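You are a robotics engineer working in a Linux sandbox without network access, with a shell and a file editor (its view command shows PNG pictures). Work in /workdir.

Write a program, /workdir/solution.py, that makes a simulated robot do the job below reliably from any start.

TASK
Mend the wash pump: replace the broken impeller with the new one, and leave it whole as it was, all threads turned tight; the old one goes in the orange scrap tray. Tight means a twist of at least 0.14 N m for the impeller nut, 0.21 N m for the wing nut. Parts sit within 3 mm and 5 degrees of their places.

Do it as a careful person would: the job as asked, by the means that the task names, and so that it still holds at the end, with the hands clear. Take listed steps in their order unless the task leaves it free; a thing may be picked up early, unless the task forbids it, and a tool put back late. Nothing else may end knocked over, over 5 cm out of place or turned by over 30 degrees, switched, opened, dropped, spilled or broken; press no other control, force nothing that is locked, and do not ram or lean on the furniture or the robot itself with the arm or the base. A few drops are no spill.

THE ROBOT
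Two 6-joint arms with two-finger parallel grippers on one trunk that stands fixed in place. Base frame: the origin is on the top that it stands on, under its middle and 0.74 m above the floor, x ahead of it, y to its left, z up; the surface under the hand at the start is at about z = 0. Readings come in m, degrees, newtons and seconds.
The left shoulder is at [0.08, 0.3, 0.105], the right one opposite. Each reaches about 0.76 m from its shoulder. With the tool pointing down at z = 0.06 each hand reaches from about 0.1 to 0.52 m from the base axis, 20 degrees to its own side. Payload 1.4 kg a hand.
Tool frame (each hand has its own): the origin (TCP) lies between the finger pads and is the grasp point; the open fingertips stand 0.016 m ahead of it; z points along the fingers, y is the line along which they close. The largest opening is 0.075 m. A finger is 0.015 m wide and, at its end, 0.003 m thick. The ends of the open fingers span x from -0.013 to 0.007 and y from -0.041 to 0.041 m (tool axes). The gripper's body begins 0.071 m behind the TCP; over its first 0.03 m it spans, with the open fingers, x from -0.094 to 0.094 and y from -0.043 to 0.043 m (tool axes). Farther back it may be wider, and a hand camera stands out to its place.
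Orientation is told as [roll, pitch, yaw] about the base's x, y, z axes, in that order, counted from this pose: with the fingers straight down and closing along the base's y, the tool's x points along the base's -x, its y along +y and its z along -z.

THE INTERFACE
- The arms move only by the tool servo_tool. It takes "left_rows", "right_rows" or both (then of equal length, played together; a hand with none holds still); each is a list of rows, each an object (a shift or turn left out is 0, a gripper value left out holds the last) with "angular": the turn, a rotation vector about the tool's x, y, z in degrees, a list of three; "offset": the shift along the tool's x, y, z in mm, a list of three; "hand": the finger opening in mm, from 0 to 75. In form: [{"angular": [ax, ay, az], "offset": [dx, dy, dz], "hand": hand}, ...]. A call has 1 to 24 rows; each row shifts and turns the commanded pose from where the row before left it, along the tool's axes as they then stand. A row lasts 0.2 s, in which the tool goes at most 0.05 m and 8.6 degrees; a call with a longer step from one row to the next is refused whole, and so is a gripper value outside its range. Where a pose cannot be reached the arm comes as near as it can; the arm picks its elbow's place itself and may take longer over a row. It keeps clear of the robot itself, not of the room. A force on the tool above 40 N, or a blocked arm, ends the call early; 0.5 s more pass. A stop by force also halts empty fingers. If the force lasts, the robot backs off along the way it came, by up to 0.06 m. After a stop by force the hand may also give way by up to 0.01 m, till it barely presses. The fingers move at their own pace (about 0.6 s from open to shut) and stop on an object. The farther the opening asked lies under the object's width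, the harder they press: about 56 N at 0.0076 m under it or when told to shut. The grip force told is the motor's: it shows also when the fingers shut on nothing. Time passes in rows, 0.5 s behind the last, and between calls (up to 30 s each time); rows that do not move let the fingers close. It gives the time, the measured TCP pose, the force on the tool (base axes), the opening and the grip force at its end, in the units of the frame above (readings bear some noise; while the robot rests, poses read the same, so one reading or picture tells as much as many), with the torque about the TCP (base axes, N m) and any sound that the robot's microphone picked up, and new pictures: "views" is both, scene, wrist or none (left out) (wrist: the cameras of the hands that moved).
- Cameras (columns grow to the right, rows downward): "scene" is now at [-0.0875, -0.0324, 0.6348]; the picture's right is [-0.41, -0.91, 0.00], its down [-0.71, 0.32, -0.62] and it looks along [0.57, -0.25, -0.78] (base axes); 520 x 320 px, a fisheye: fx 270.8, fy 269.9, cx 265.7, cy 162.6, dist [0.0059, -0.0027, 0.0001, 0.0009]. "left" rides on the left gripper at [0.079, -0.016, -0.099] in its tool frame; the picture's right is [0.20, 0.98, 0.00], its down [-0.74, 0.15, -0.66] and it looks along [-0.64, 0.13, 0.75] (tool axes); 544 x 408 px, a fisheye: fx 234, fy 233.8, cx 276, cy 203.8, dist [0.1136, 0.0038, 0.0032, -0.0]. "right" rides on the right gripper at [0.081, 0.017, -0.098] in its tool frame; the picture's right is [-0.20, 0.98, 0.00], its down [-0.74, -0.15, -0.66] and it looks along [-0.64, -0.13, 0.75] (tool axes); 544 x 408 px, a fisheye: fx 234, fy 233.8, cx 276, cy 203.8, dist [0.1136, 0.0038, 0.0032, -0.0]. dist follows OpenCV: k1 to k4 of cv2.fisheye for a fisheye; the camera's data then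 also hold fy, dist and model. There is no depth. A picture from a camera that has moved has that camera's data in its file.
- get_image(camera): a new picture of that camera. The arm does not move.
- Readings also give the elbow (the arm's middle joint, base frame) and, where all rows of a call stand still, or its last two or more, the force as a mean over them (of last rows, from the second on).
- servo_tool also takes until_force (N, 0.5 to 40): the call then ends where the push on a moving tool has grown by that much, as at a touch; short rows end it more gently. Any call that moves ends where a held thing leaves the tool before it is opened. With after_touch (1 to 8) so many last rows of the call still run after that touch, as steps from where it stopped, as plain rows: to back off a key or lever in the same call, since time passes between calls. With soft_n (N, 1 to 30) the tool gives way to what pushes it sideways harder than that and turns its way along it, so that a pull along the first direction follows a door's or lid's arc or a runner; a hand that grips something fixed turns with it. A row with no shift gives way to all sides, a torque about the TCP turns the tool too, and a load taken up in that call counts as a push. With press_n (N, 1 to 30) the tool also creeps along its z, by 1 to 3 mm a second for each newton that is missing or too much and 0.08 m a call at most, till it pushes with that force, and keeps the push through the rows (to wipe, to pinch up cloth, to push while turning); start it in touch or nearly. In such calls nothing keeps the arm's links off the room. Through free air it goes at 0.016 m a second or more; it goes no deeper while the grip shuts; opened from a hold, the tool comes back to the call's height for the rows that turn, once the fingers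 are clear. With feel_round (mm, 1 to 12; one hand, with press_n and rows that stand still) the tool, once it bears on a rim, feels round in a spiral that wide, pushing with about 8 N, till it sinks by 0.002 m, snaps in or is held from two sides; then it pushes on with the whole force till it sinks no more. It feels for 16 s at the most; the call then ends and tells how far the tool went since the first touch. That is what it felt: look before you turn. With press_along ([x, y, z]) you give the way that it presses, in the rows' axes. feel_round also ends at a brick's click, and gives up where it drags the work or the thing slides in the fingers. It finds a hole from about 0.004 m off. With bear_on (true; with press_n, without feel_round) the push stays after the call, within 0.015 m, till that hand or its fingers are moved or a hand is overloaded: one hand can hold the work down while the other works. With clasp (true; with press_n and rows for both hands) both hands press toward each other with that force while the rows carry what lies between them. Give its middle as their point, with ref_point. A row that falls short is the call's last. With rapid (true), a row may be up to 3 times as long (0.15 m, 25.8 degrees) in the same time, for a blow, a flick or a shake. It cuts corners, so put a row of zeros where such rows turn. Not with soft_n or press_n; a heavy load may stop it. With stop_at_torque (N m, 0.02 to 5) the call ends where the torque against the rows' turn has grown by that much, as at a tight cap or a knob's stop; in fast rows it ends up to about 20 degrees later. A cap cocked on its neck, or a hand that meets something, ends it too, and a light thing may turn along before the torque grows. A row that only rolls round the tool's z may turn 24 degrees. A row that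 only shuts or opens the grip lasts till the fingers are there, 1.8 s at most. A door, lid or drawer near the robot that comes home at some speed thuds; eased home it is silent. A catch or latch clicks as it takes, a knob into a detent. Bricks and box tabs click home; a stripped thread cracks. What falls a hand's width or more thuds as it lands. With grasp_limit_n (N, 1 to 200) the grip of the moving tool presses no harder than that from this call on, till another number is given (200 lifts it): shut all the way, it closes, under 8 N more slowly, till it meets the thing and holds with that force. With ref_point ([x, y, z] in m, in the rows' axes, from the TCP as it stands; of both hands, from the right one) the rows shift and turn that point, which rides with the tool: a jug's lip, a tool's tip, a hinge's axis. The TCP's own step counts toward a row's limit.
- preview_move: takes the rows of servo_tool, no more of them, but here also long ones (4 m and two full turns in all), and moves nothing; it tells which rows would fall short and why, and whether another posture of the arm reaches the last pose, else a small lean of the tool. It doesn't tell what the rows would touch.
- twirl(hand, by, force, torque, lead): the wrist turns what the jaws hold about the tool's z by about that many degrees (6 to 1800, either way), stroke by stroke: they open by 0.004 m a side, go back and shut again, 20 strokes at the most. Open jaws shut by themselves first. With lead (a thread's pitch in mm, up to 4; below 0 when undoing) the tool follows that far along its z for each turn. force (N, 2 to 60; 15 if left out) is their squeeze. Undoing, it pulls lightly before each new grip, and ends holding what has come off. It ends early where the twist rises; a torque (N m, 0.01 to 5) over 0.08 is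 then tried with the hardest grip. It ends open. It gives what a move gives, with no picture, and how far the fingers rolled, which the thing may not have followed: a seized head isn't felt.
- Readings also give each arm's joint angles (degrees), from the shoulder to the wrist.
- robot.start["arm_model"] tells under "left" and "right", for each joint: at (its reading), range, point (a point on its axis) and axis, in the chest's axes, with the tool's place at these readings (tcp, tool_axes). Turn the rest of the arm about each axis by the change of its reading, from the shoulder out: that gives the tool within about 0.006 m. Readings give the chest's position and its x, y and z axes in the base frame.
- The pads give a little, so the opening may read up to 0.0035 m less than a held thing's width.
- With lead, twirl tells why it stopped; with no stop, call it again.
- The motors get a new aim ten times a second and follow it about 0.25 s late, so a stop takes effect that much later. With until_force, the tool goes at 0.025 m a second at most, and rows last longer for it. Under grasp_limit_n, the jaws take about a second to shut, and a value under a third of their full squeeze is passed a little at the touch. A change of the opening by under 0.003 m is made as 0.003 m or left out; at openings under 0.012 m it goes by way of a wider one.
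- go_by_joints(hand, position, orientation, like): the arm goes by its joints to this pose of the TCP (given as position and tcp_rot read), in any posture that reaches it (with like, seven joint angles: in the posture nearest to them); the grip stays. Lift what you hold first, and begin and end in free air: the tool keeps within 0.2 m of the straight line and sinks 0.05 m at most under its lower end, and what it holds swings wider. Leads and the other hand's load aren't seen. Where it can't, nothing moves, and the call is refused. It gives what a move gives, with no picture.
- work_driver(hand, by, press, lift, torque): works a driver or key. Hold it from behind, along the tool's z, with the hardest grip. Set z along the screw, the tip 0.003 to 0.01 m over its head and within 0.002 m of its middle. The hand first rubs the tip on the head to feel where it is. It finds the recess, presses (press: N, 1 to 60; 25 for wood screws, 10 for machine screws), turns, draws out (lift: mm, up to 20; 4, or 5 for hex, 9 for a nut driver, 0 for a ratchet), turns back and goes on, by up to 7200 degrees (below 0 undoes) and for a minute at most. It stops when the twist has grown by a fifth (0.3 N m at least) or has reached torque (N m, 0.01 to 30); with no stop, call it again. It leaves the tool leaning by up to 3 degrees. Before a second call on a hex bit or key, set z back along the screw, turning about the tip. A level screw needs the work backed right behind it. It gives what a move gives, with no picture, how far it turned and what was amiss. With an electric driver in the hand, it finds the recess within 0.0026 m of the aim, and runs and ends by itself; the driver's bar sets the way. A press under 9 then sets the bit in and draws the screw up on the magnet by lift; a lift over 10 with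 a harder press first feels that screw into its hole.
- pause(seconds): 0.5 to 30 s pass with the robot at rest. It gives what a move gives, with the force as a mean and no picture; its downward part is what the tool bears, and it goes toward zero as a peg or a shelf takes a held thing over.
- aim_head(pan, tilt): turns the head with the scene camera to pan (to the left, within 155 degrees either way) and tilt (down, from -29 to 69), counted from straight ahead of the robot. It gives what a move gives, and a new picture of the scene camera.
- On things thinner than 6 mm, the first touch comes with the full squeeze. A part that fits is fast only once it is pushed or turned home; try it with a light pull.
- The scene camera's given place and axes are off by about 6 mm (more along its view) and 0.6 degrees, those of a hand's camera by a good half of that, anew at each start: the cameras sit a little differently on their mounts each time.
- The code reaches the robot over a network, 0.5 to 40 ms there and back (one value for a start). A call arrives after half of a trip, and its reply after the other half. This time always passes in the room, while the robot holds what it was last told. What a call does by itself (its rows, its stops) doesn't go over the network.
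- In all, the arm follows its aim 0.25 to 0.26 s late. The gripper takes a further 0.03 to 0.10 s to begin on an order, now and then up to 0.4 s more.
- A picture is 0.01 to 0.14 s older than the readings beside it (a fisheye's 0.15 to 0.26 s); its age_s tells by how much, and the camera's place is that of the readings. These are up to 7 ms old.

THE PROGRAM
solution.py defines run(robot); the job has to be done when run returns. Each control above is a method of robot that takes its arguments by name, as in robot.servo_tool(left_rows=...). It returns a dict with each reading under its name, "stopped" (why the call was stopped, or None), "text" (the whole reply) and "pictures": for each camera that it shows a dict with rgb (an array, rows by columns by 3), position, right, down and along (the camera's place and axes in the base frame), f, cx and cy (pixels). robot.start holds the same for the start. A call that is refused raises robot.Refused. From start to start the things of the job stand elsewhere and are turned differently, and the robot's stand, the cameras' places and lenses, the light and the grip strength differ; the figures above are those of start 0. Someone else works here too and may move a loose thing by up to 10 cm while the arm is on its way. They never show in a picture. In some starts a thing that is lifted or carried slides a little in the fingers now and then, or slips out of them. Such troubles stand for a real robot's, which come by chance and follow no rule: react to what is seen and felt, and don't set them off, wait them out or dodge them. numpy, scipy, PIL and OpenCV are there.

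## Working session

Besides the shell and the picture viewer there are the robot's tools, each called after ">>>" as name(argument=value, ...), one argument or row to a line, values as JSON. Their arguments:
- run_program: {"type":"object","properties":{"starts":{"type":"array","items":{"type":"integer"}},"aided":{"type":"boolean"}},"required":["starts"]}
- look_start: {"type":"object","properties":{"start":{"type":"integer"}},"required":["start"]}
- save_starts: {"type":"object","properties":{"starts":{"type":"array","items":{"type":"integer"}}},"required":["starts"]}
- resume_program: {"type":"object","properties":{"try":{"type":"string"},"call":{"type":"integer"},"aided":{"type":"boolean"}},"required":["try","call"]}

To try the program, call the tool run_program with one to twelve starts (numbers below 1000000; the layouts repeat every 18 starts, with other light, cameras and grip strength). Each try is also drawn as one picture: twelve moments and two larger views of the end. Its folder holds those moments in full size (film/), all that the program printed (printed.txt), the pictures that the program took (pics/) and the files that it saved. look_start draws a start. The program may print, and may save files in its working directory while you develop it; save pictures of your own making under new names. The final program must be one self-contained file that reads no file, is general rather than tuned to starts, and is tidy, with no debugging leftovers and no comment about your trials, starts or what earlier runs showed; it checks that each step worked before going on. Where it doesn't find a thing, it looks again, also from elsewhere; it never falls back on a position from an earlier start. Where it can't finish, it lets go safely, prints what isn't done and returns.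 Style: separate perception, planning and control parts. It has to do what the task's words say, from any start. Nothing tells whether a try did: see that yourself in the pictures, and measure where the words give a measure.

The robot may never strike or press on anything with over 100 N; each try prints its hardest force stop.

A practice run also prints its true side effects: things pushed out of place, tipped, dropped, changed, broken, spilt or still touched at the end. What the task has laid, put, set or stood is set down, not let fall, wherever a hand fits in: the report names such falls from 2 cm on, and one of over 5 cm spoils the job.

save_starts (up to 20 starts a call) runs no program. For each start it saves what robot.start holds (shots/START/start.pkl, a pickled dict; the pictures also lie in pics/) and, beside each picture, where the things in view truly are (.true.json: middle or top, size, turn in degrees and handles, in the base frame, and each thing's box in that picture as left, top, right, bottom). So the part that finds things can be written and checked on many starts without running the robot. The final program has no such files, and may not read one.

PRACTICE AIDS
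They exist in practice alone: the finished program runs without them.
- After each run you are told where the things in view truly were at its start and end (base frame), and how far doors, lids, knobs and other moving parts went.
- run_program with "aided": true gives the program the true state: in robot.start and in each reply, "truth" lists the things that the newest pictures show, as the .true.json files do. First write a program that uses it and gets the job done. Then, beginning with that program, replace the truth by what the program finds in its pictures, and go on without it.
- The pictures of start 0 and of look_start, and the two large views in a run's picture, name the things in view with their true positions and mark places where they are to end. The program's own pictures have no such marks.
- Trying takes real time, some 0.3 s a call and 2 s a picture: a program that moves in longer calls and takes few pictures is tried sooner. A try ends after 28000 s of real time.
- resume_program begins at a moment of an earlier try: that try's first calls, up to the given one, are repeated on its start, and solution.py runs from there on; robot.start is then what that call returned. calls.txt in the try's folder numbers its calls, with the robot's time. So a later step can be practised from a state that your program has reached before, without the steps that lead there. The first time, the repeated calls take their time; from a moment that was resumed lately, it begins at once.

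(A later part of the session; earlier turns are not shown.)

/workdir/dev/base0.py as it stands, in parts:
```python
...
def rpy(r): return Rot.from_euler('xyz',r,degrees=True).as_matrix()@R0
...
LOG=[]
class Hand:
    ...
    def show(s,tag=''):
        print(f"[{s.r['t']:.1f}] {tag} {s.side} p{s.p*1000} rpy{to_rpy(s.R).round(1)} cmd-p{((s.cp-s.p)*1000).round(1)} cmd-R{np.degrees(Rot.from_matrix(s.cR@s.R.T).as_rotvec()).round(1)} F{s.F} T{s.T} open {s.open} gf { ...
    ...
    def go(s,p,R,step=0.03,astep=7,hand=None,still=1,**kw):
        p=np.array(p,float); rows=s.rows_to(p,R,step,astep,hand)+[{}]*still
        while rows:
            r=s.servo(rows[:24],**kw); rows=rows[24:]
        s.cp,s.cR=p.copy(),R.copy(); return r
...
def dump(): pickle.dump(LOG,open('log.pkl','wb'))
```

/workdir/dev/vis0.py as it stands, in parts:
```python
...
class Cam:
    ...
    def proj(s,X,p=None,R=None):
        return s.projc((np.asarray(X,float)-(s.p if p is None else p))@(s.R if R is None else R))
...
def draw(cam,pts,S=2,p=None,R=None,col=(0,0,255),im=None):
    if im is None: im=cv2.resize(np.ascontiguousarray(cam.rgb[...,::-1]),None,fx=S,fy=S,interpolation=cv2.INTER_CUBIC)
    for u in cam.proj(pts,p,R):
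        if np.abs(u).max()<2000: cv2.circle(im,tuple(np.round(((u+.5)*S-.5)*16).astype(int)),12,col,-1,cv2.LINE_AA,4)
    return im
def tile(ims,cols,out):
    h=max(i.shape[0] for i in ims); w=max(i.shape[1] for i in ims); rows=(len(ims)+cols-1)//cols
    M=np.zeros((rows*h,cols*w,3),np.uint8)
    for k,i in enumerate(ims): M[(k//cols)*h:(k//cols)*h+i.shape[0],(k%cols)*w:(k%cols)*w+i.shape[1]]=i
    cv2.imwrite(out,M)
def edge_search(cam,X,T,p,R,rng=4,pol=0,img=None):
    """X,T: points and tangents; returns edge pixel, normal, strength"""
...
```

View /workdir/runs/003_start1/film.png

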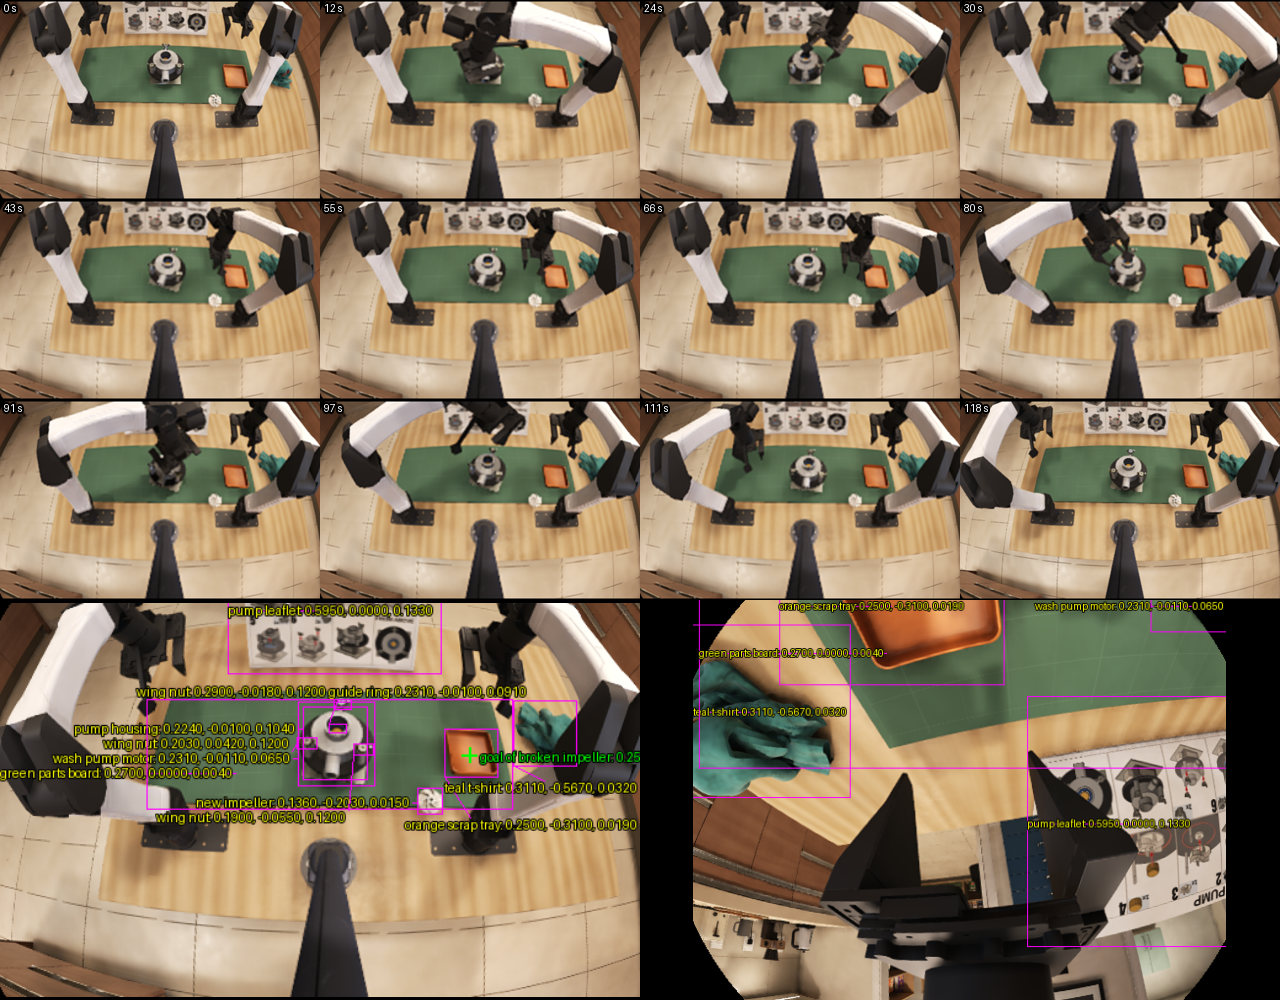

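```bash
cd /workdir; cat > dev/t3.py <<'E'
def run(robot):
    H={s:Hand(robot,s) for s in ('left','right')}
    h=H['right']; l=H['left']
    try:
        LOG.append(dict(start={k:v for k,v in robot.start.items()}))
        robot.aim_head(pan=-5,tilt=30)
        def sc():
            pic=robot.get_image(camera='scene')['pictures']['scene']; LOG.append(dict(tag='scene',side='scene',pic=pic,p=h.p.copy(),R=h.R.copy()))
        h.go([0.33,-0.3,0.25],rpy([0,-30,0]))
        h.go([0.25,-0.1,0.33],rpy([0,-50,40]),still=2); h.show(); sc()
        R=Rot.from_euler('z',90,degrees=True).as_matrix()@rpy([0,-90,0])
        h.go([0.2,0.08,0.42],R,still=2); h.show(); sc()
        h.go([0.2,0.08,0.42],R@Rot.from_euler('z',50,degrees=True).as_matrix(),still=2); h.show(); sc()
        h.go([0.2,0.08,0.42],R@Rot.from_euler('z',-40,degrees=True).as_matrix(),still=2); h.show(); sc()
        h.go([0.2,0.08,0.42],R@Rot.from_euler('z',-40,degrees=True).as_matrix(),hand=15,still=4); h.show(); sc()
        h.go([0.2,0.08,0.42],R@Rot.from_euler('z',50,degrees=True).as_matrix(),still=2); h.show(); sc()
        # label on the motor
        l.go([0.33,0.3,0.2],rpy([0,-25,0]))
        l.go([0.17,0.12,0.13],rpy([0,-10,-50])); l.show(); l.pic('label')
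    finally: dump()
E
cat dev/base0.py dev/t3.py > solution.py
```

```text
(no output)
```

>>> run_program(
  starts=[1],
  aided=true,
)

```text
start 1: the program ran to its end; ended at 24 s after 17 calls; force stops 0; side effects: none; picture: runs/004_start1/film.png
truly, at the start (base frame, m): new impeller middle [0.136, -0.203, 0.015], turned -54.0 degrees; guide ring middle [0.26, 0.0, 0.091], turned -90.0 degrees; pump housing middle [0.253, 0.0, 0.104], turned -90.0 degrees; wing nut middle [0.32, 0.0, 0.12], turned -90.0 degrees; wing nut middle [0.226, 0.049, 0.12], turned -90.0 degrees; wing nut middle [0.226, -0.049, 0.12], turned -90.0 degrees; scrap top [0.25, -0.31, 0.012], turned -90.0 degrees; orange scrap tray middle [0.25, -0.31, 0.019], turned -90.0 degrees; teal t-shirt middle [0.311, -0.567, 0.032], its own corners (two of the hem, then the upper outer ends) [[0.315, -0.646, 0.001], [0.307, -0.574, 0.001], [0.409, -0.518, 0.001], [0.234, -0.622, 0.001]], the middle of its top edge [0.333, -0.483, 0.005], 21% lying open; wash pump motor middle [0.26, 0.0, 0.065], turned -90.0 degrees; green parts board middle [0.27, 0.0, 0.004], turned -90.0 degrees; pump leaflet middle [0.595, 0.0, 0.133], turned -90.0 degrees
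truly, at the end (base frame, m): new impeller middle [0.136, -0.203, 0.015], turned -54.0 degrees; guide ring middle [0.26, 0.0, 0.091], turned -90.0 degrees; pump housing middle [0.253, 0.0, 0.104], turned -90.0 degrees; impeller nut middle [0.26, 0.0, 0.099], turned -90.0 degrees; wing nut middle [0.32, 0.0, 0.12], turned -90.0 degrees; wing nut middle [0.226, 0.049, 0.12], turned -90.0 degrees; wing nut middle [0.226, -0.049, 0.12], turned -90.0 degrees; scrap top [0.25, -0.31, 0.012], turned -90.0 degrees; wash pump motor middle [0.26, 0.0, 0.065], turned -90.0 degrees; green parts board middle [0.27, 0.0, 0.004], turned -90.0 degrees; pump leaflet middle [0.595, 0.0, 0.133], turned -90.0 degrees; orange scrap tray middle [0.25, -0.31, 0.019], turned -90.0 degrees
[5.7]  right p[ 248.5 -100.9  329.7] rpy[ -0.1 -49.6  40.4] cmd-p[1.5 0.9 0.3] cmd-R[ 0.3 -0.3 -0.3] F[ 0.2 -0.7 -2.3] T[-0.04  0.    0.02] open 0.075 gf 0.1 q[ 50.  -19.7   0.   82.4  68.1  97.4   6.3] stop=None
[8.7]  right p[199.9  77.9 419.5] rpy[ 61.5 -89.5  28.1] cmd-p[0.1 2.1 0.5] cmd-R[ 0.2 -0.4  0.4] F[-1.  -0.1  0.3] T[-0.05  0.   -0.03] open 0.075 gf 0.1 q[ 56.7 -15.3   0.   94.5  11.2  57.1   0.3] stop=None
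[11.2]  right p[200.2  79.5 420.4] rpy[ 90.  -40.2  -0.2] cmd-p[-0.2  0.5 -0.4] cmd-R[0.  0.2 0.2] F[-0.9  0.5  0. ] T[-0.01 -0.02 -0.01] open 0.075 gf 0.0 q[ 50.9 -12.4   0.   96.2   6.2  51.1  49.8] stop=None
[14.7]  right p[200.3  79.8 419.8] rpy[-89.4 -50.8 179.7] cmd-p[-0.3  0.2  0.2] cmd-R[ 0.4 -0.8 -0.2] F[-0.2  0.   1. ] T[-0.04  0.01 -0.04] open 0.075 gf 0.1 q[ 62.1 -18.5   0.   98.8  10.1  61.9 -39.4] stop=None
[16.7]  right p[200.2  80.1 419.8] rpy[-89.5 -50.7 179.8] cmd-p[-0.2 -0.1  0.2] cmd-R[ 0.3 -0.7 -0.2] F[1.3 1.1 1.9] T[0.   0.01 0.03] open 0.0155 gf 0.1 q[ 62.2 -18.5   0.   98.9   9.9  62.  -39.4] stop=None
[20.2]  right p[200.   79.4 420.7] rpy[ 89.9 -40.3   0. ] cmd-p[ 0.   0.6 -0.7] cmd-R[0.1 0.3 0.1] F[-0.6 -0.1 -1.6] T[ 0.   -0.02 -0.02] open 0.0155 gf 0.0 q[ 50.9 -12.3   0.   96.    6.4  50.9  49.6] stop=None
[24.2]  left p[170.3 121.2 130.6] rpy[  0.1  -9.8 -50.3] cmd-p[-0.3 -1.2 -0.6] cmd-R[-0.2 -0.1  0.3] F[-0.9  1.  -1. ] T[ 0.   -0.01 -0.01] open 0.075 gf 0.1 q[ 57.9 -13.1   0.  113.9  69.4  91.4   7.5] stop=None
```

```bash
cd /workdir; cat > /tmp/a.py <<'E'
import sys; sys.path.insert(0,'dev')
from vis0 import *
L=pickle.load(open('runs/004_start1/log.pkl','rb'))[1:]
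ims=[]
for e in L[:6]:
    cam=Cam(e['pic']); cam.rgb=(255*(cam.rgb/255)**.55).astype(np.uint8)
    P=[]
    for a in np.arange(-100,101,10): P+=[(a,0,-71),(0,a,-71),(-44,a,-71)]
    P+=[(0,0,z) for z in range(-70,20,10)]
    im=draw(cam,np.array(P)@e['R'].T+e['p']*1000,2)
    ims.append(im[:560,150:1040])
tile(ims,2,'v/a.png')
cv2.imwrite('v/b.png',cv2.resize(L[6]['pic']['rgb'][...,::-1],None,fx=2,fy=2))
E
python3 /tmp/a.py
```

```text
(no output)
```

View /workdir/v/a.png

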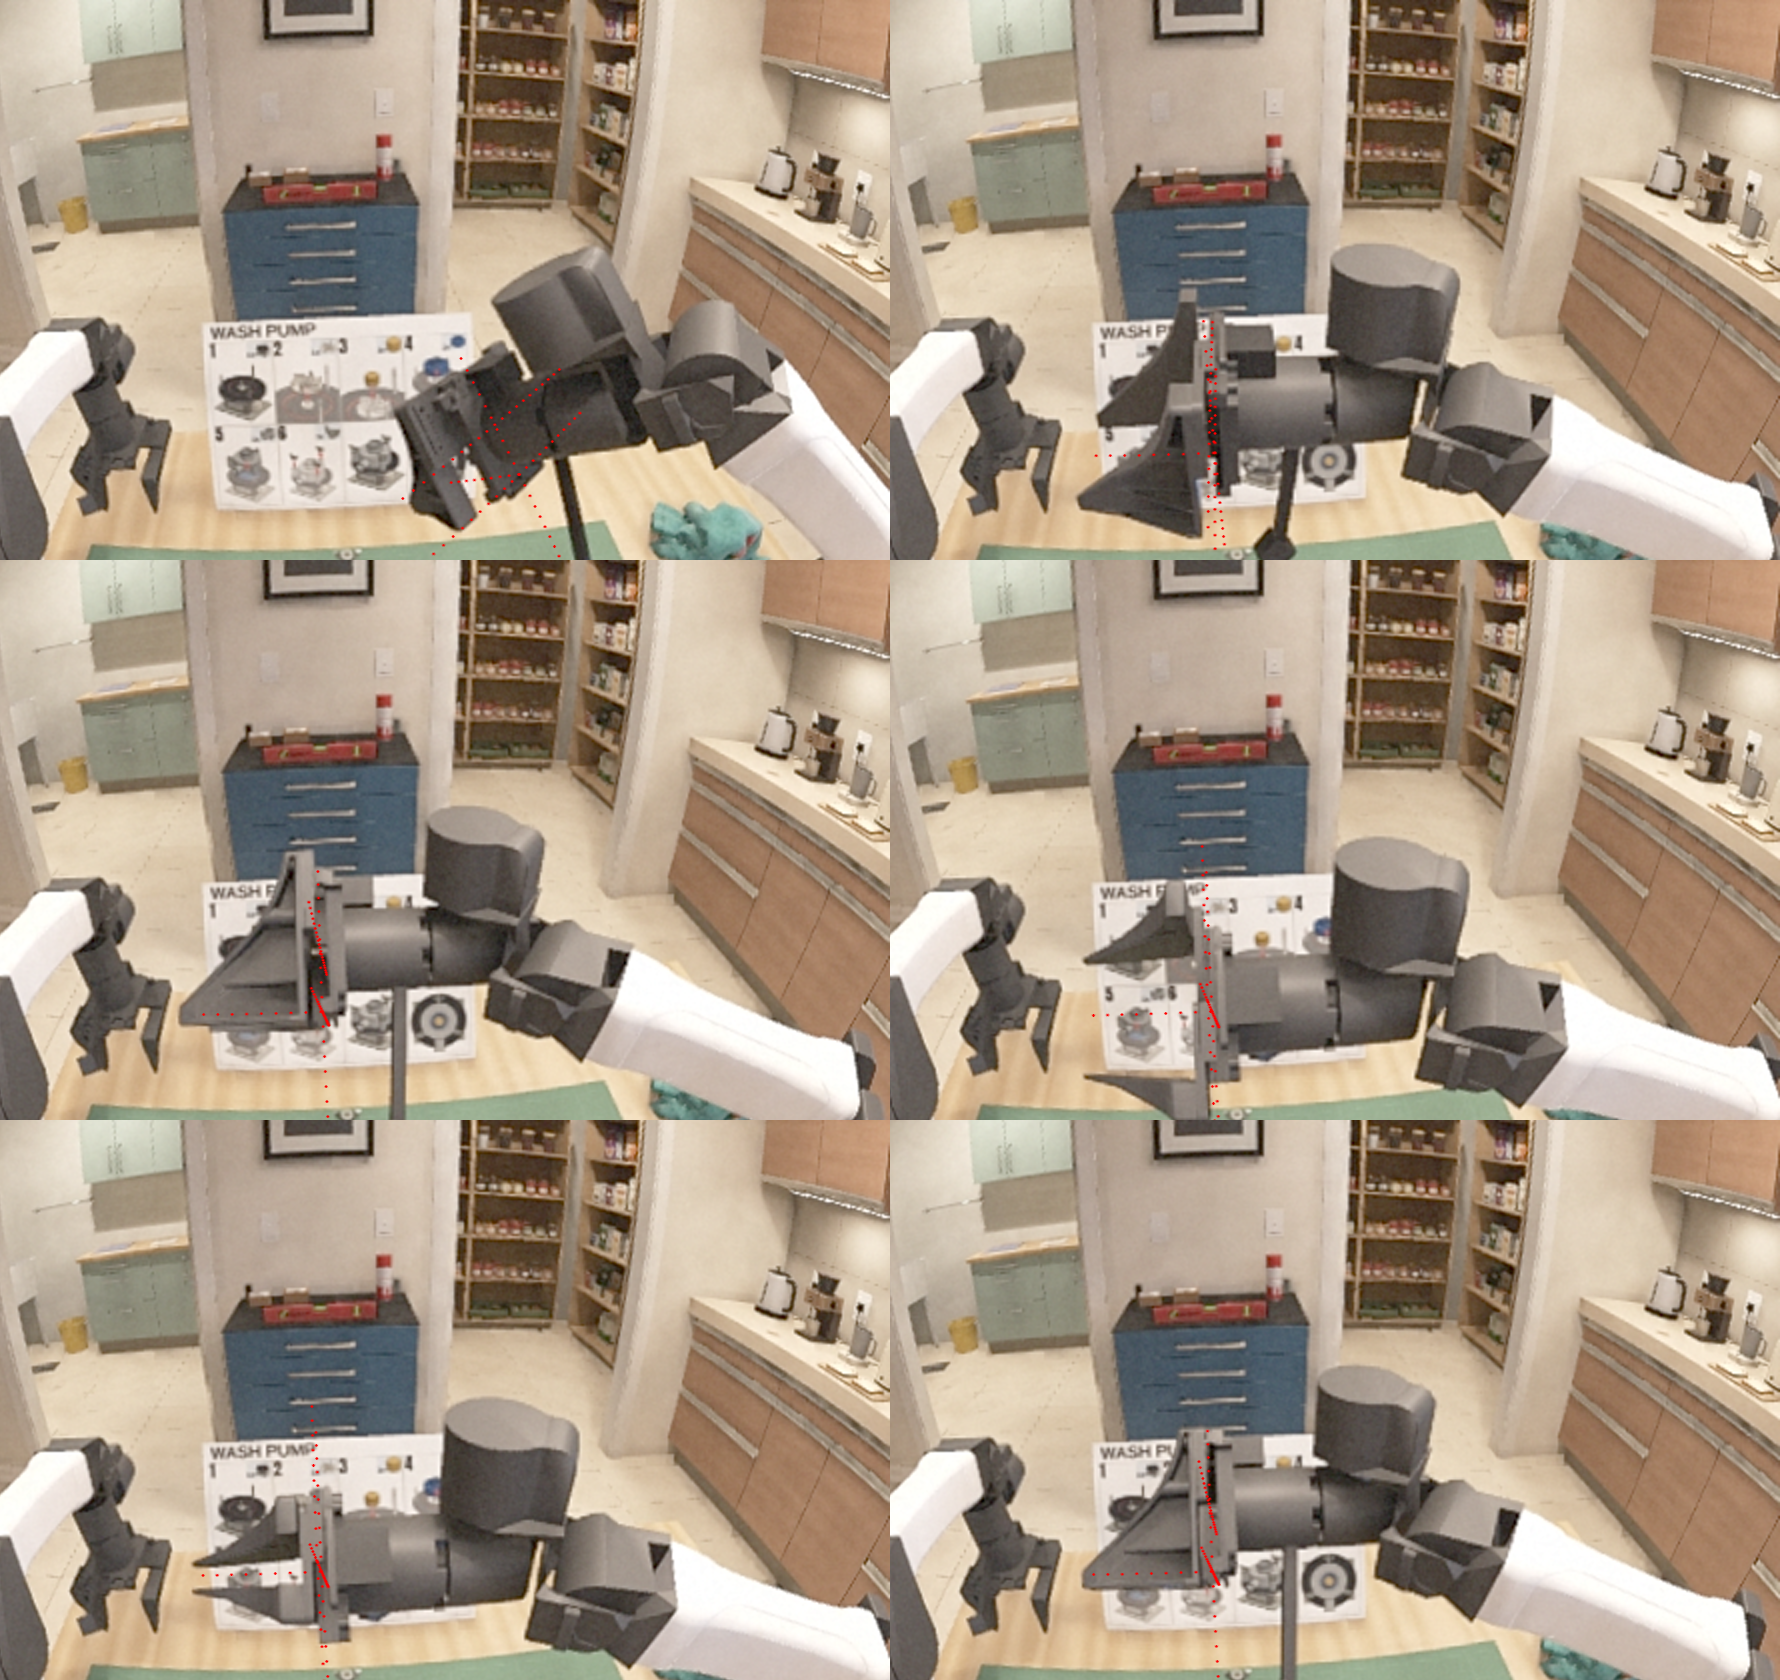

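View /workdir/v/b.png

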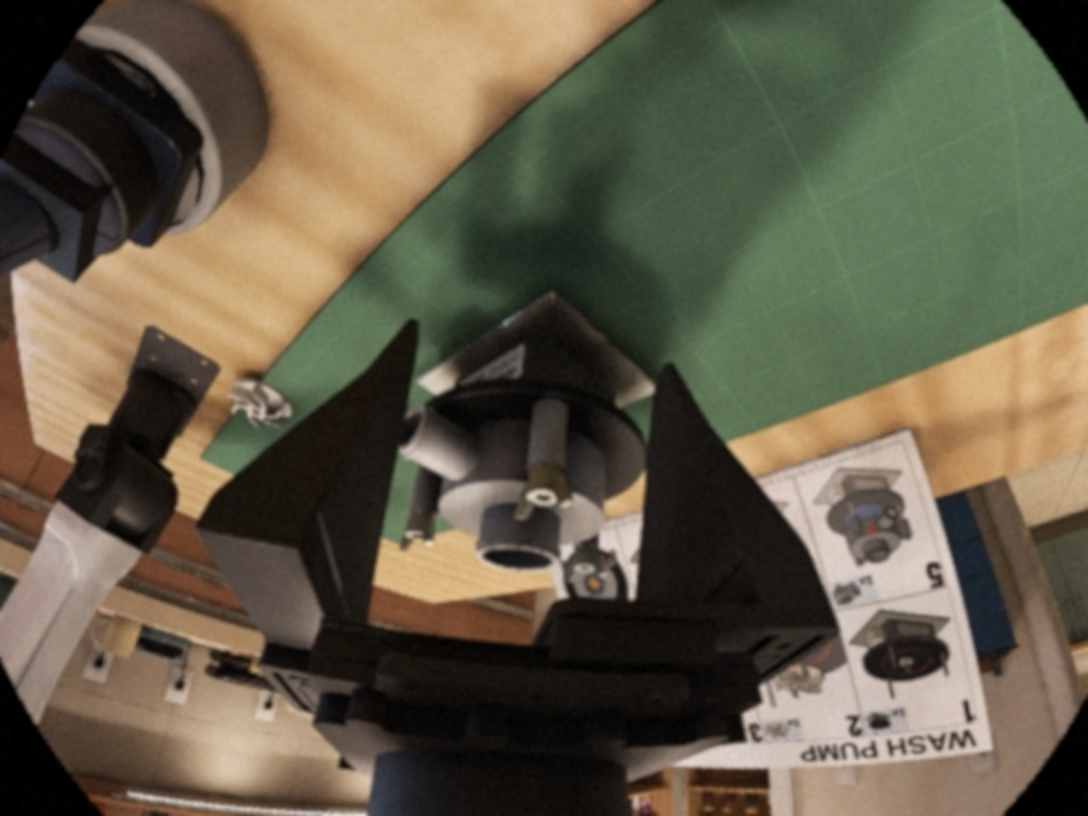

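```bash
cd /workdir; cat > /tmp/a.py <<'E'
import sys; sys.path.insert(0,'dev')
from vis0 import *
L=[e for e in pickle.load(open('runs/003_start5/log.pkl','rb'))[1:] if e['tag']=='finger']
ims=[]
for e in [L[i] for i in (1,3,5,7)]:
    cam=Cam(e['pic']); cam.rgb=(255*np.clip(cam.rgb/160,0,1)**.6).astype(np.uint8)
    o=e['open']*500
    P=[(0,s*o,z) for z in range(-70,20,10) for s in (-1,1)]+[(0,s*o,16) for s in (-1,1)]
    im=draw(cam,np.array(P)@e['R'].T+e['p']*1000,3)
    im=im[390:1020,330:1410].copy()
    for x in range(0,1080,90): cv2.putText(im,str(110+x//3),(x,12),0,.4,(255,0,0)); cv2.line(im,(x,0),(x,20),(255,0,0))
    for y in range(0,630,90): cv2.putText(im,str(130+y//3),(0,y+12),0,.4,(255,0,0)); cv2.line(im,(0,y),(20,y),(255,0,0))
    ims.append(im)
tile(ims,2,'v/a.png')
E
python3 /tmp/a.py
```

```text
(no output)
```

View /workdir/v/a.png

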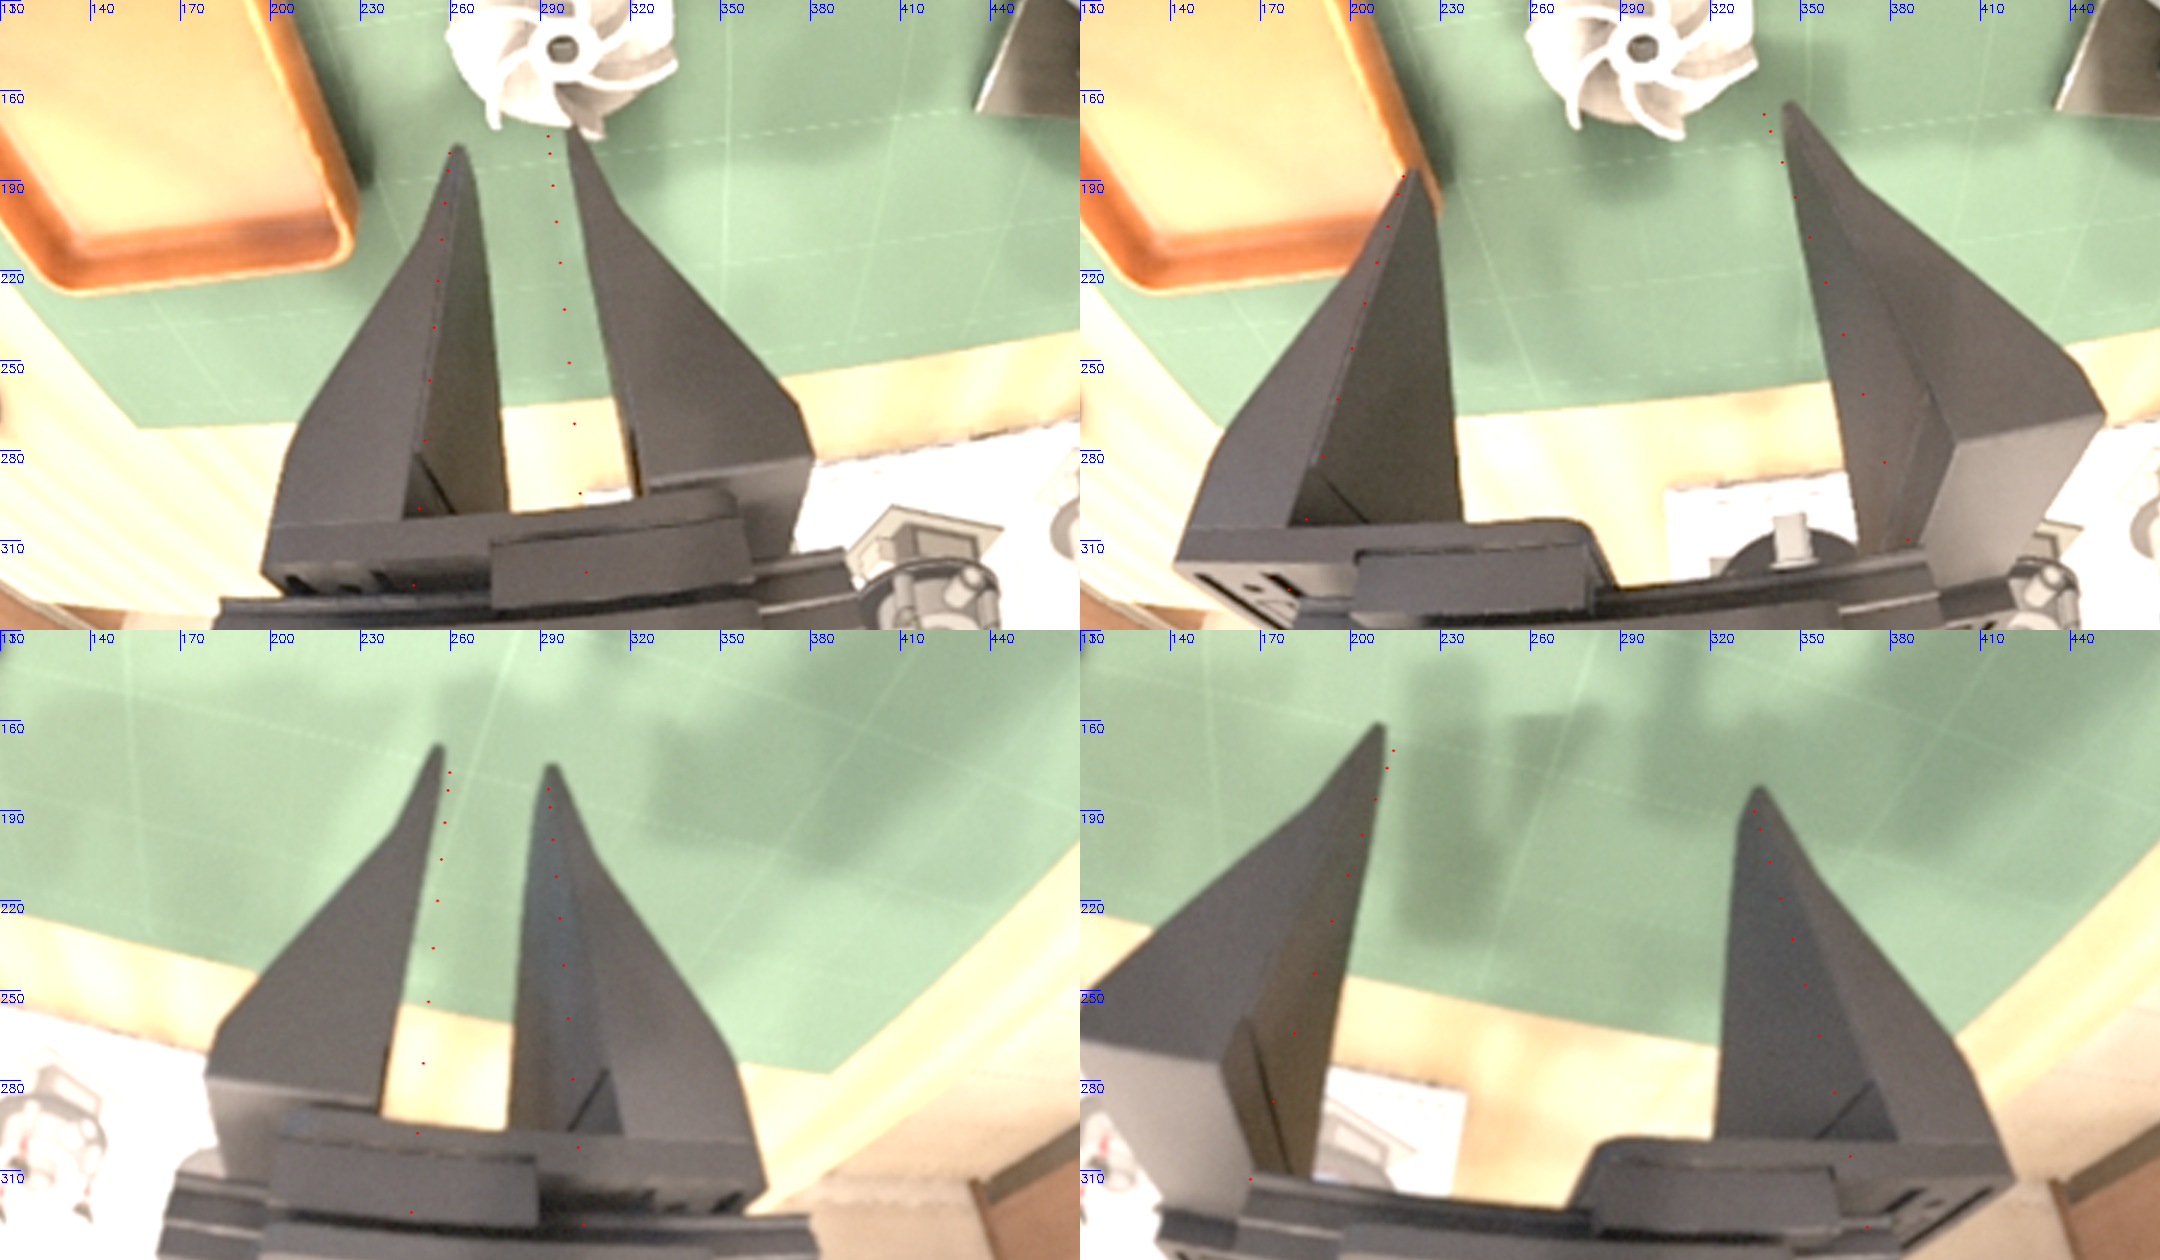

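```bash
cd /workdir; cat > /tmp/f.py <<'E'
import sys; sys.path.insert(0,'dev')
from vis0 import *
import kin
sets=[]
for run in (0,1,5):
    L=[e for e in pickle.load(open(f'runs/003_start{run}/log.pkl','rb'))[1:] if e['tag']=='finger']
    for side in ('right','left'):
        es=[e for e in L if e['side']==side and e['open']>0.01]
        sets.append((side,[(Cam(e['pic']),e['open']*500) for e in es],es))
NOM={}
for side,v,es in sets:
    P=np.mean([(c.p-e['p']*1000)@e['R'] for (c,o),e in zip(v,es)],0); R=Rot.from_matrix([e['R'].T@c.R for (c,o),e in zip(v,es)]).mean()
    print(side,P,R.as_rotvec(degrees=True)); NOM[id(v)]=(P,R.as_matrix())
# geometry
g0=dict(xf=6,w0=2.2,w1=8,z1=-3,w2=27,z2=-38,w3=28,z3=-50,xb0=-1,xb1=-60,wi=0,xf2=6,ztip=16)
names=list(g0); G=len(names)
def model(g,o,eye):
    d=dict(zip(names,g)); X=[];T=[];ID=[]
    xf=lambda z:d['xf']+(d['xf2']-d['xf'])*(16-z)/66
    for s in (-1,1):
        segs=[((xf(16),d['w0'],16),(xf(d['z1']),d['w1'],d['z1']),8),((xf(d['z1']),d['w1'],d['z1']),(xf(d['z2']),d['w2'],d['z2']),14),((xf(d['z2']),d['w2'],d['z2']),(xf(d['z3']),d['w3'],d['z3']),3)]
        if s*eye[1]<o-3: segs.append(((d['xb0'],d['wi'],16),(d['xb1'],d['wi'],-40),20))
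        elif s*eye[1]>o+3: segs.append(((xf(16),d['wi'],16),(xf(-40),d['wi'],-40),20))
        segs.append(((xf(16),0.9,d['ztip']),(xf(16),1.3,d['ztip']),2))
        for k,(a,b,n) in enumerate(segs):
            a=np.array(a);b=np.array(b); t=np.linspace(.15,.9,n)[:,None]; P=a+(b-a)*t; P[:,1]=s*(P[:,1]+o); X.append(P)
            tt=(b-a)*[1,s,1]; T.append(np.tile(tt/np.linalg.norm(tt),(n,1))); ID+= [k+(5 if n==2 else 0)]*n
    return np.vstack(X),np.vstack(T),np.array(ID)
def pose(v,x):
    P,R=NOM[id(v)]; return P+x[:3],Rot.from_rotvec(x[3:6],degrees=True).as_matrix()@R
x=np.r_[list(g0.values()),np.zeros(6*len(sets))]
# coarse start: tips
for k,(side,v,es) in enumerate(sets):
    best=None
    for dx in range(-8,9,2):
      for dy in range(-8,9,2):
        for dz in range(-8,9,4):
            sc=0
            for c,o in v:
                p,R=pose(v,np.array([dx,dy,dz,0,0,0.])); X,T,ID=model(x[:G],o,p); e,n,w=edge_search(c,X,T,p,R,1.5,0,c.rgb.astype(np.float32)); sc+=(np.minimum(w,25)*np.where(ID>4,5,1)).sum()
            if best is None or sc>best[0]: best=(sc,dx,dy,dz)
    x[G+6*k:G+6*k+3]=best[1:]; print(best)
for it,rng in enumerate([5,4,3,3,2,2,1.5,1.5,1.5]):
    obs=[]
    for k,(side,v,es) in enumerate(sets):
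        p,R=pose(v,x[G+6*k:])
        for c,o in v:
            X,T,ID=model(x[:G],o,p); e,n,w=edge_search(c,X,T,p,R,rng,0); obs.append((k,c,o,p,w>10,e,n,ID))
    def f(x):
        r=[]
        for k,c,o,eye,ok,e,n,ID in obs:
            X,_,_=model(x[:G],o,eye); r.append(((c.proj(X[ok],*pose(sets[k][1],x[G+6*k:]))-e[ok])*n[ok]).sum(1))
        r.append((x[G:].reshape(-1,6)/[10,10,10,1,1,1]).ravel()); r.append([(x[0]-6.5)*3,(x[G-1]-16)*3])
        return np.concatenate(r)
    r=least_squares(f,x,loss='cauchy',f_scale=max(.3,rng/5),max_nfev=8); x=r.x
    print({a:float(b) for a,b in zip(names,x[:G].round(2))},np.median(np.abs(r.fun)))
print(x[G:].reshape(-1,6))
ims=[]
for k,c,o,eye,ok,e,n,ID in [obs[i] for i in (12,14,15,17)]:
    c.rgb=(255*np.clip(c.rgb/160,0,1)**.6).astype(np.uint8)
    ims.append(draw(c,model(x[:G],o,eye)[0],3,*pose(sets[k][1],x[G+6*k:]))[420:960,400:1380])
tile(ims,2,'v/a.png')
E
time PYTHONPATH=. python3 /tmp/f.py
```

```text
Traceback (most recent call last):
  File "/tmp/f.py", line 2, in <module>
    from vis0 import *
  File "/workdir/dev/vis0.py", line 1, in <module>
    import numpy as np, cv2, pickle
ModuleNotFoundError: No module named 'cv2'

real	0m0.122s
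user	0m0.166s
sys	0m0.022s
```

View /workdir/v/a.png

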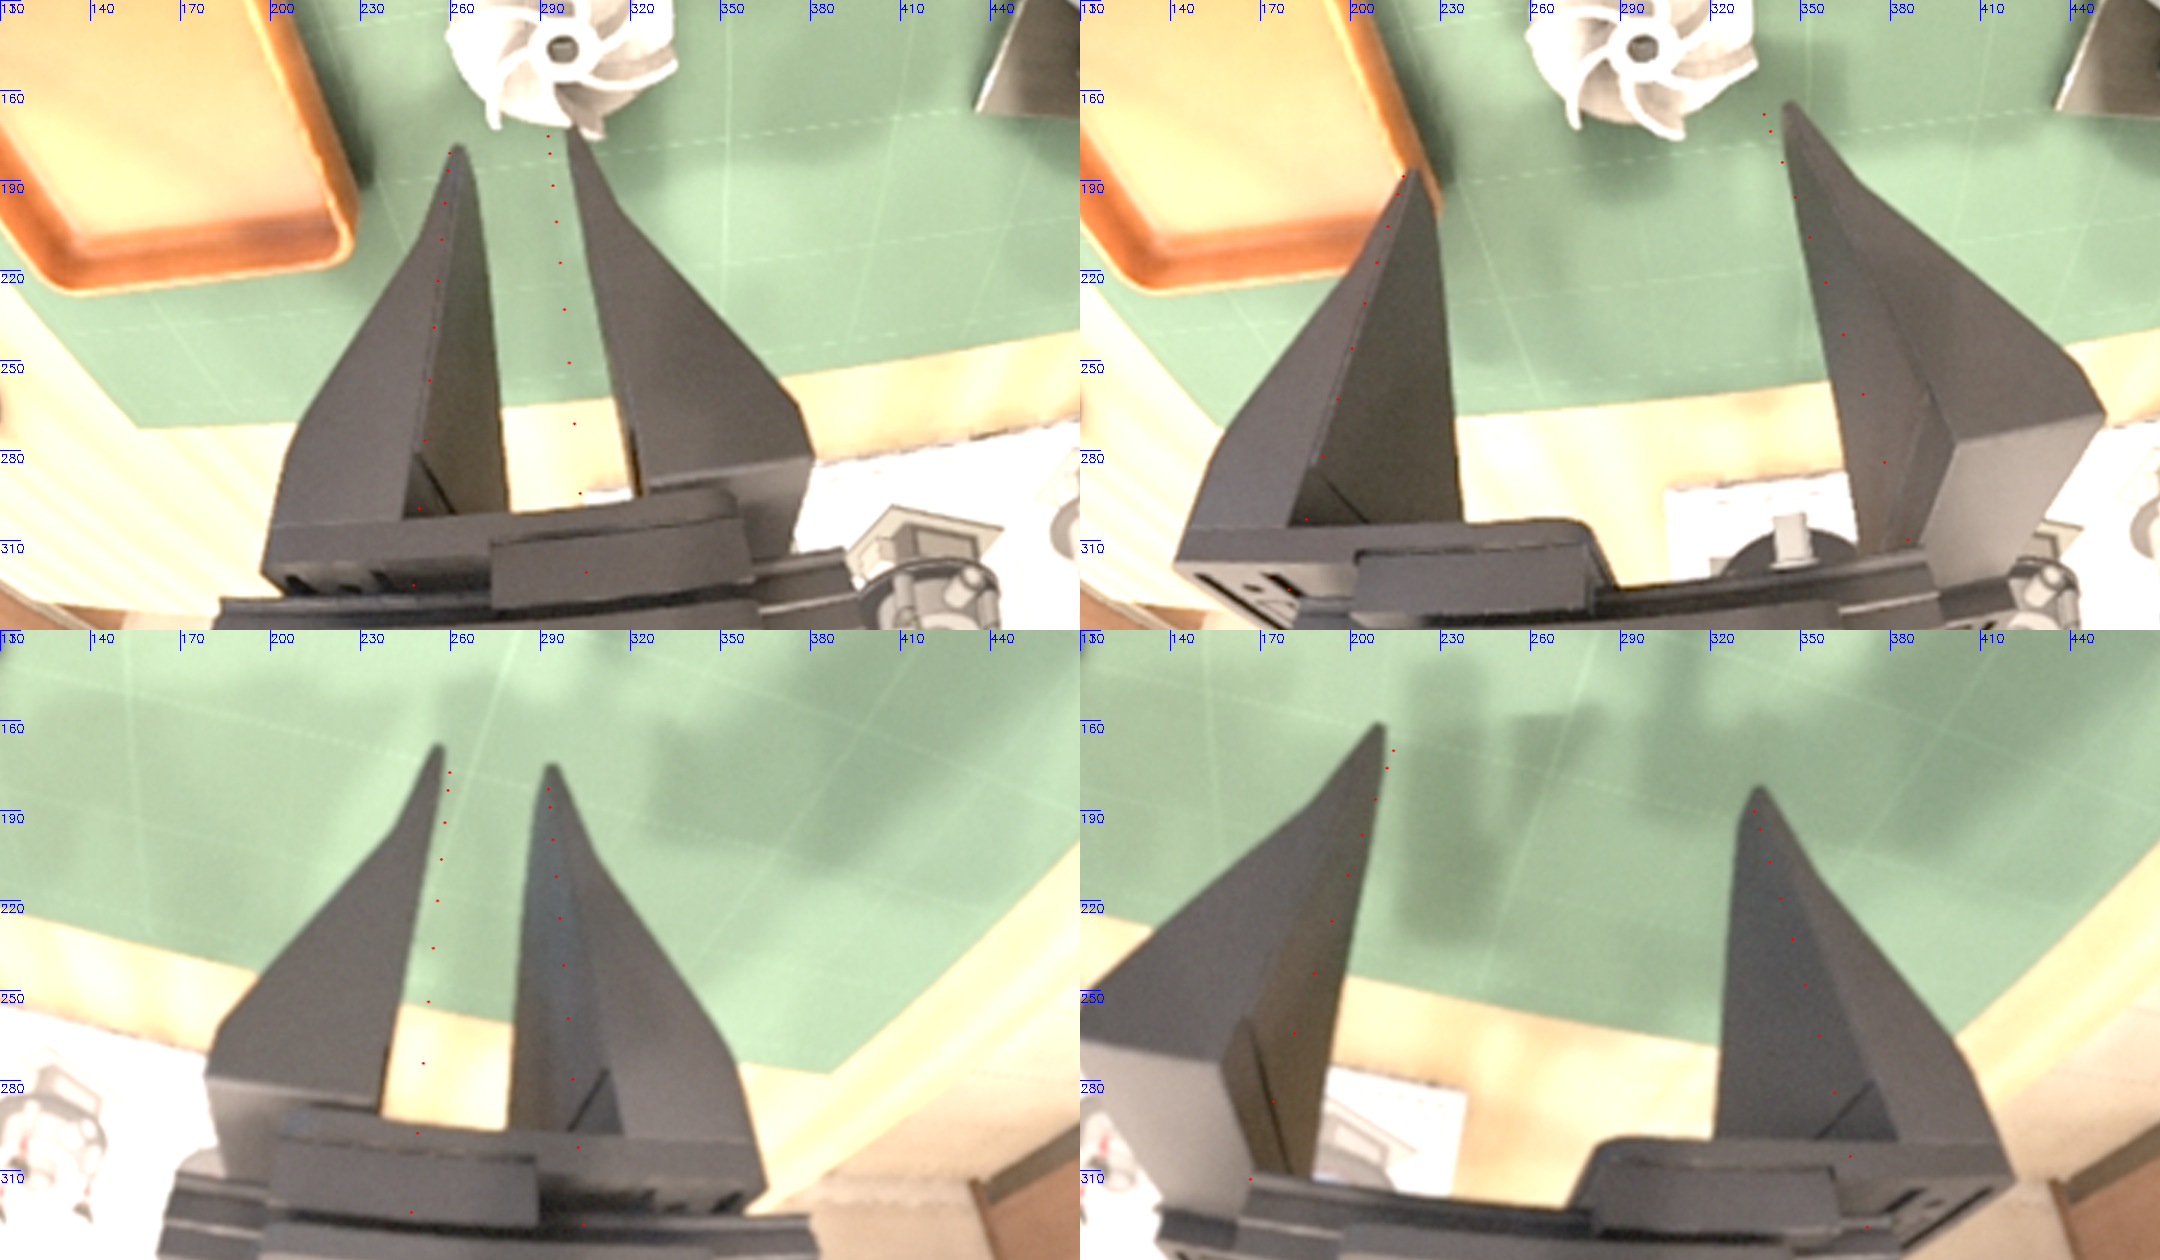

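```bash
cd /workdir; sed -i '/^import kin/d' /tmp/f.py; time python3 /tmp/f.py
```

```text
right [ 81.01  16.4  -98.73] [-29.55 -36.18  96.77]
left [ 78.47 -16.2  -99.24] [-34.38 -27.96  74.64]
right [ 80.    16.8  -99.77] [-29.5  -36.27  96.87]
left [ 79.11 -17.24 -99.22] [-34.33 -27.97  74.77]
right [  78.68   16.66 -100.1 ] [-29.51 -36.28  96.93]
left [ 79.73 -16.35 -99.33] [-34.34 -28.05  74.79]
(np.float64(2742.264918744564), -4, -2, -4)
(np.float64(3012.233357191086), 0, 2, 4)
(np.float64(2001.6748795509338), -2, -2, -4)
(np.float64(3018.9542310237885), 2, 4, -4)
(np.float64(2232.004647165537), 4, -4, 0)
(np.float64(2299.329286158085), 0, 2, 0)
{'xf': 6.63, 'w0': 2.93, 'w1': 5.99, 'z1': -3.55, 'w2': 27.56, 'z2': -37.54, 'w3': 27.35, 'z3': -50.05, 'xb0': -3.04, 'xb1': -58.51, 'wi': 0.59, 'xf2': 5.6, 'ztip': 15.91} 0.6300581838012845
{'xf': 6.38, 'w0': 2.84, 'w1': 7.63, 'z1': -11.32, 'w2': 29.58, 'z2': -36.67, 'w3': 27.18, 'z3': -50.04, 'xb0': -15.2, 'xb1': -44.69, 'wi': 0.79, 'xf2': 4.41, 'ztip': 16.04} 0.27985708445468843
{'xf': 6.49, 'w0': 3.0, 'w1': 8.17, 'z1': -16.22, 'w2': 28.25, 'z2': -41.03, 'w3': 27.85, 'z3': -39.81, 'xb0': -12.44, 'xb1': -44.41, 'wi': 0.86, 'xf2': 8.08, 'ztip': 16.01} 0.19208595710827447
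{'xf': 6.49, 'w0': 2.96, 'w1': 7.86, 'z1': -15.7, 'w2': 11.73, 'z2': -36.11, 'w3': 38.03, 'z3': -36.23, 'xb0': -11.84, 'xb1': -44.52, 'wi': 0.93, 'xf2': 9.73, 'ztip': 16.01} 0.1739441477151643
{'xf': 6.49, 'w0': 2.96, 'w1': 7.77, 'z1': -15.59, 'w2': 12.65, 'z2': -35.83, 'w3': 38.03, 'z3': -36.44, 'xb0': -11.67, 'xb1': -44.32, 'wi': 0.88, 'xf2': 9.89, 'ztip': 16.0} 0.15194672968617073
{'xf': 6.72, 'w0': 2.97, 'w1': 7.51, 'z1': -13.77, 'w2': 15.74, 'z2': -36.33, 'w3': 38.04, 'z3': -36.29, 'xb0': -11.15, 'xb1': -44.08, 'wi': 0.85, 'xf2': 9.98, 'ztip': 16.05} 0.1541638231993874
{'xf': 6.58, 'w0': 2.87, 'w1': 7.53, 'z1': -12.36, 'w2': 17.03, 'z2': -36.58, 'w3': 38.04, 'z3': -36.36, 'xb0': -11.52, 'xb1': -45.25, 'wi': 0.91, 'xf2': 8.42, 'ztip': 15.85} 0.11025936836061612
{'xf': 6.5, 'w0': 2.81, 'w1': 7.5, 'z1': -11.76, 'w2': 18.07, 'z2': -37.94, 'w3': 38.04, 'z3': -34.05, 'xb0': -12.0, 'xb1': -45.79, 'wi': 0.88, 'xf2': 7.58, 'ztip': 15.84} 0.09320592890830426
{'xf': 6.5, 'w0': 2.96, 'w1': 7.48, 'z1': -10.41, 'w2': 18.55, 'z2': -37.57, 'w3': 37.61, 'z3': -31.81, 'xb0': -12.83, 'xb1': -46.53, 'wi': 0.87, 'xf2': 7.25, 'ztip': 16.91} 0.09298467784857276
[[-2.57 -1.3  -3.62  0.14 -0.06  0.02]
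 [ 5.22  2.09 -1.74  0.27 -0.06  0.16]
 [-2.57 -2.76 -1.06  0.   -0.02  0.03]
 [ 1.05  3.57 -0.25 -0.16  0.03 -0.17]
 [ 5.23 -3.19  0.4   0.01 -0.06  0.22]
 [ 1.14  0.69 -0.61 -0.49  0.1   0.04]]
real	0m13.976s
user	0m17.612s
sys	0m0.175s
```

```bash
cd /workdir; cat > /tmp/g.py <<'E'
import sys; sys.path.insert(0,'dev')
from vis0 import *
L=[e for e in pickle.load(open('runs/003_start5/log.pkl','rb'))[1:] if e['tag']=='finger']
es=[L[i] for i in (1,3,5,7)]
O={0:[(1,'tip',573,128),(1,'A1',620,210),(1,'A2',800,403),(1,'A3',814,456),(1,'C1',643,490),(-1,'tip',458,143),(-1,'A1',421,238),(-1,'A2',298,425)],
1:[(1,'tip',1788,101),(1,'A1',1860,182),(1,'A2',2083,368),(1,'A3',2106,412),(1,'C1',1955,441),(-1,'tip',1411,170),(-1,'A1',1362,260),(-1,'A2',1218,438)],
2:[(-1,'tip',438,744),(-1,'A1',393,832),(-1,'A2',220,1025),(-1,'A3',206,1075),(-1,'C1',381,1100),(1,'tip',552,762),(1,'A1',597,855),(1,'A2',727,1052)],
3:[(-1,'tip',1378,722),(-1,'A1',1310,803),(-1,'C1',1220,1062),(1,'tip',1759,786),(1,'A1',1818,878),(1,'A2',1963,1055)]}
N=['tip','A1','A2','A3','C1']
def f(x):
    r=[]
    for k,e in enumerate(es):
        c=Cam(e['pic']); d=x[15+6*(k//2):]; p=(c.p-e['p']*1000)@e['R']+d[:3]; R=Rot.from_rotvec(d[3:6],degrees=True).as_matrix()@e['R'].T@c.R
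        for s,n,u,v in O[k]:
            P=x[3*N.index(n):][:3].copy(); P[1]=s*(P[1]+e['open']*500)
            r+=list(c.proj(P,p,R)-[110+((u%1080)+.5)/3-.5,130+((v%630)+.5)/3-.5])
    return np.r_[r,x[15:]/np.tile([8,8,8,.6,.6,.6],2),(x[2]-16)*2,(x[0]-6)*2]
r=least_squares(f,np.r_[np.tile([5,5,-10.],5),np.zeros(12)]); print(r.x[:15].reshape(-1,3),r.x[15:],r.fun)
E
python3 /tmp/g.py
```

```text
[[  6.     0.39  15.97]
 [  3.86   6.62  -7.42]
 [ -2.89  26.66 -41.8 ]
 [  2.36  25.   -54.12]
 [  5.57   4.34 -56.37]] [ 0.69 -1.84  5.1   1.58  0.17  0.19 -1.77  0.53  3.65 -1.43 -0.11  0.67] [ 0.34 -0.97  0.48 -0.31 -0.82 -3.92 -0.04 -0.97 -0.59 -3.5   2.53 -0.24  1.14 -0.4  -3.79  5.55  3.4   1.02  2.13  1.4  -5.49 -2.3   0.28  1.6   1.16  2.45  0.59 -1.61
 -1.03 -0.72  0.2   3.38  0.67  0.5   0.5  -0.99  0.41 -4.31  0.15 -0.61 -0.11 -0.88 -1.1  -0.16 -1.67 -0.05  2.18  2.01 -0.93  1.23 -0.42  1.51  0.44  1.86  0.79 -1.12
 -0.28 -1.28 -0.77  2.71  0.09 -0.23  0.64  2.64  0.28  0.31 -0.22  0.07  0.46 -2.38 -0.19  1.11 -0.07  0.01]
```

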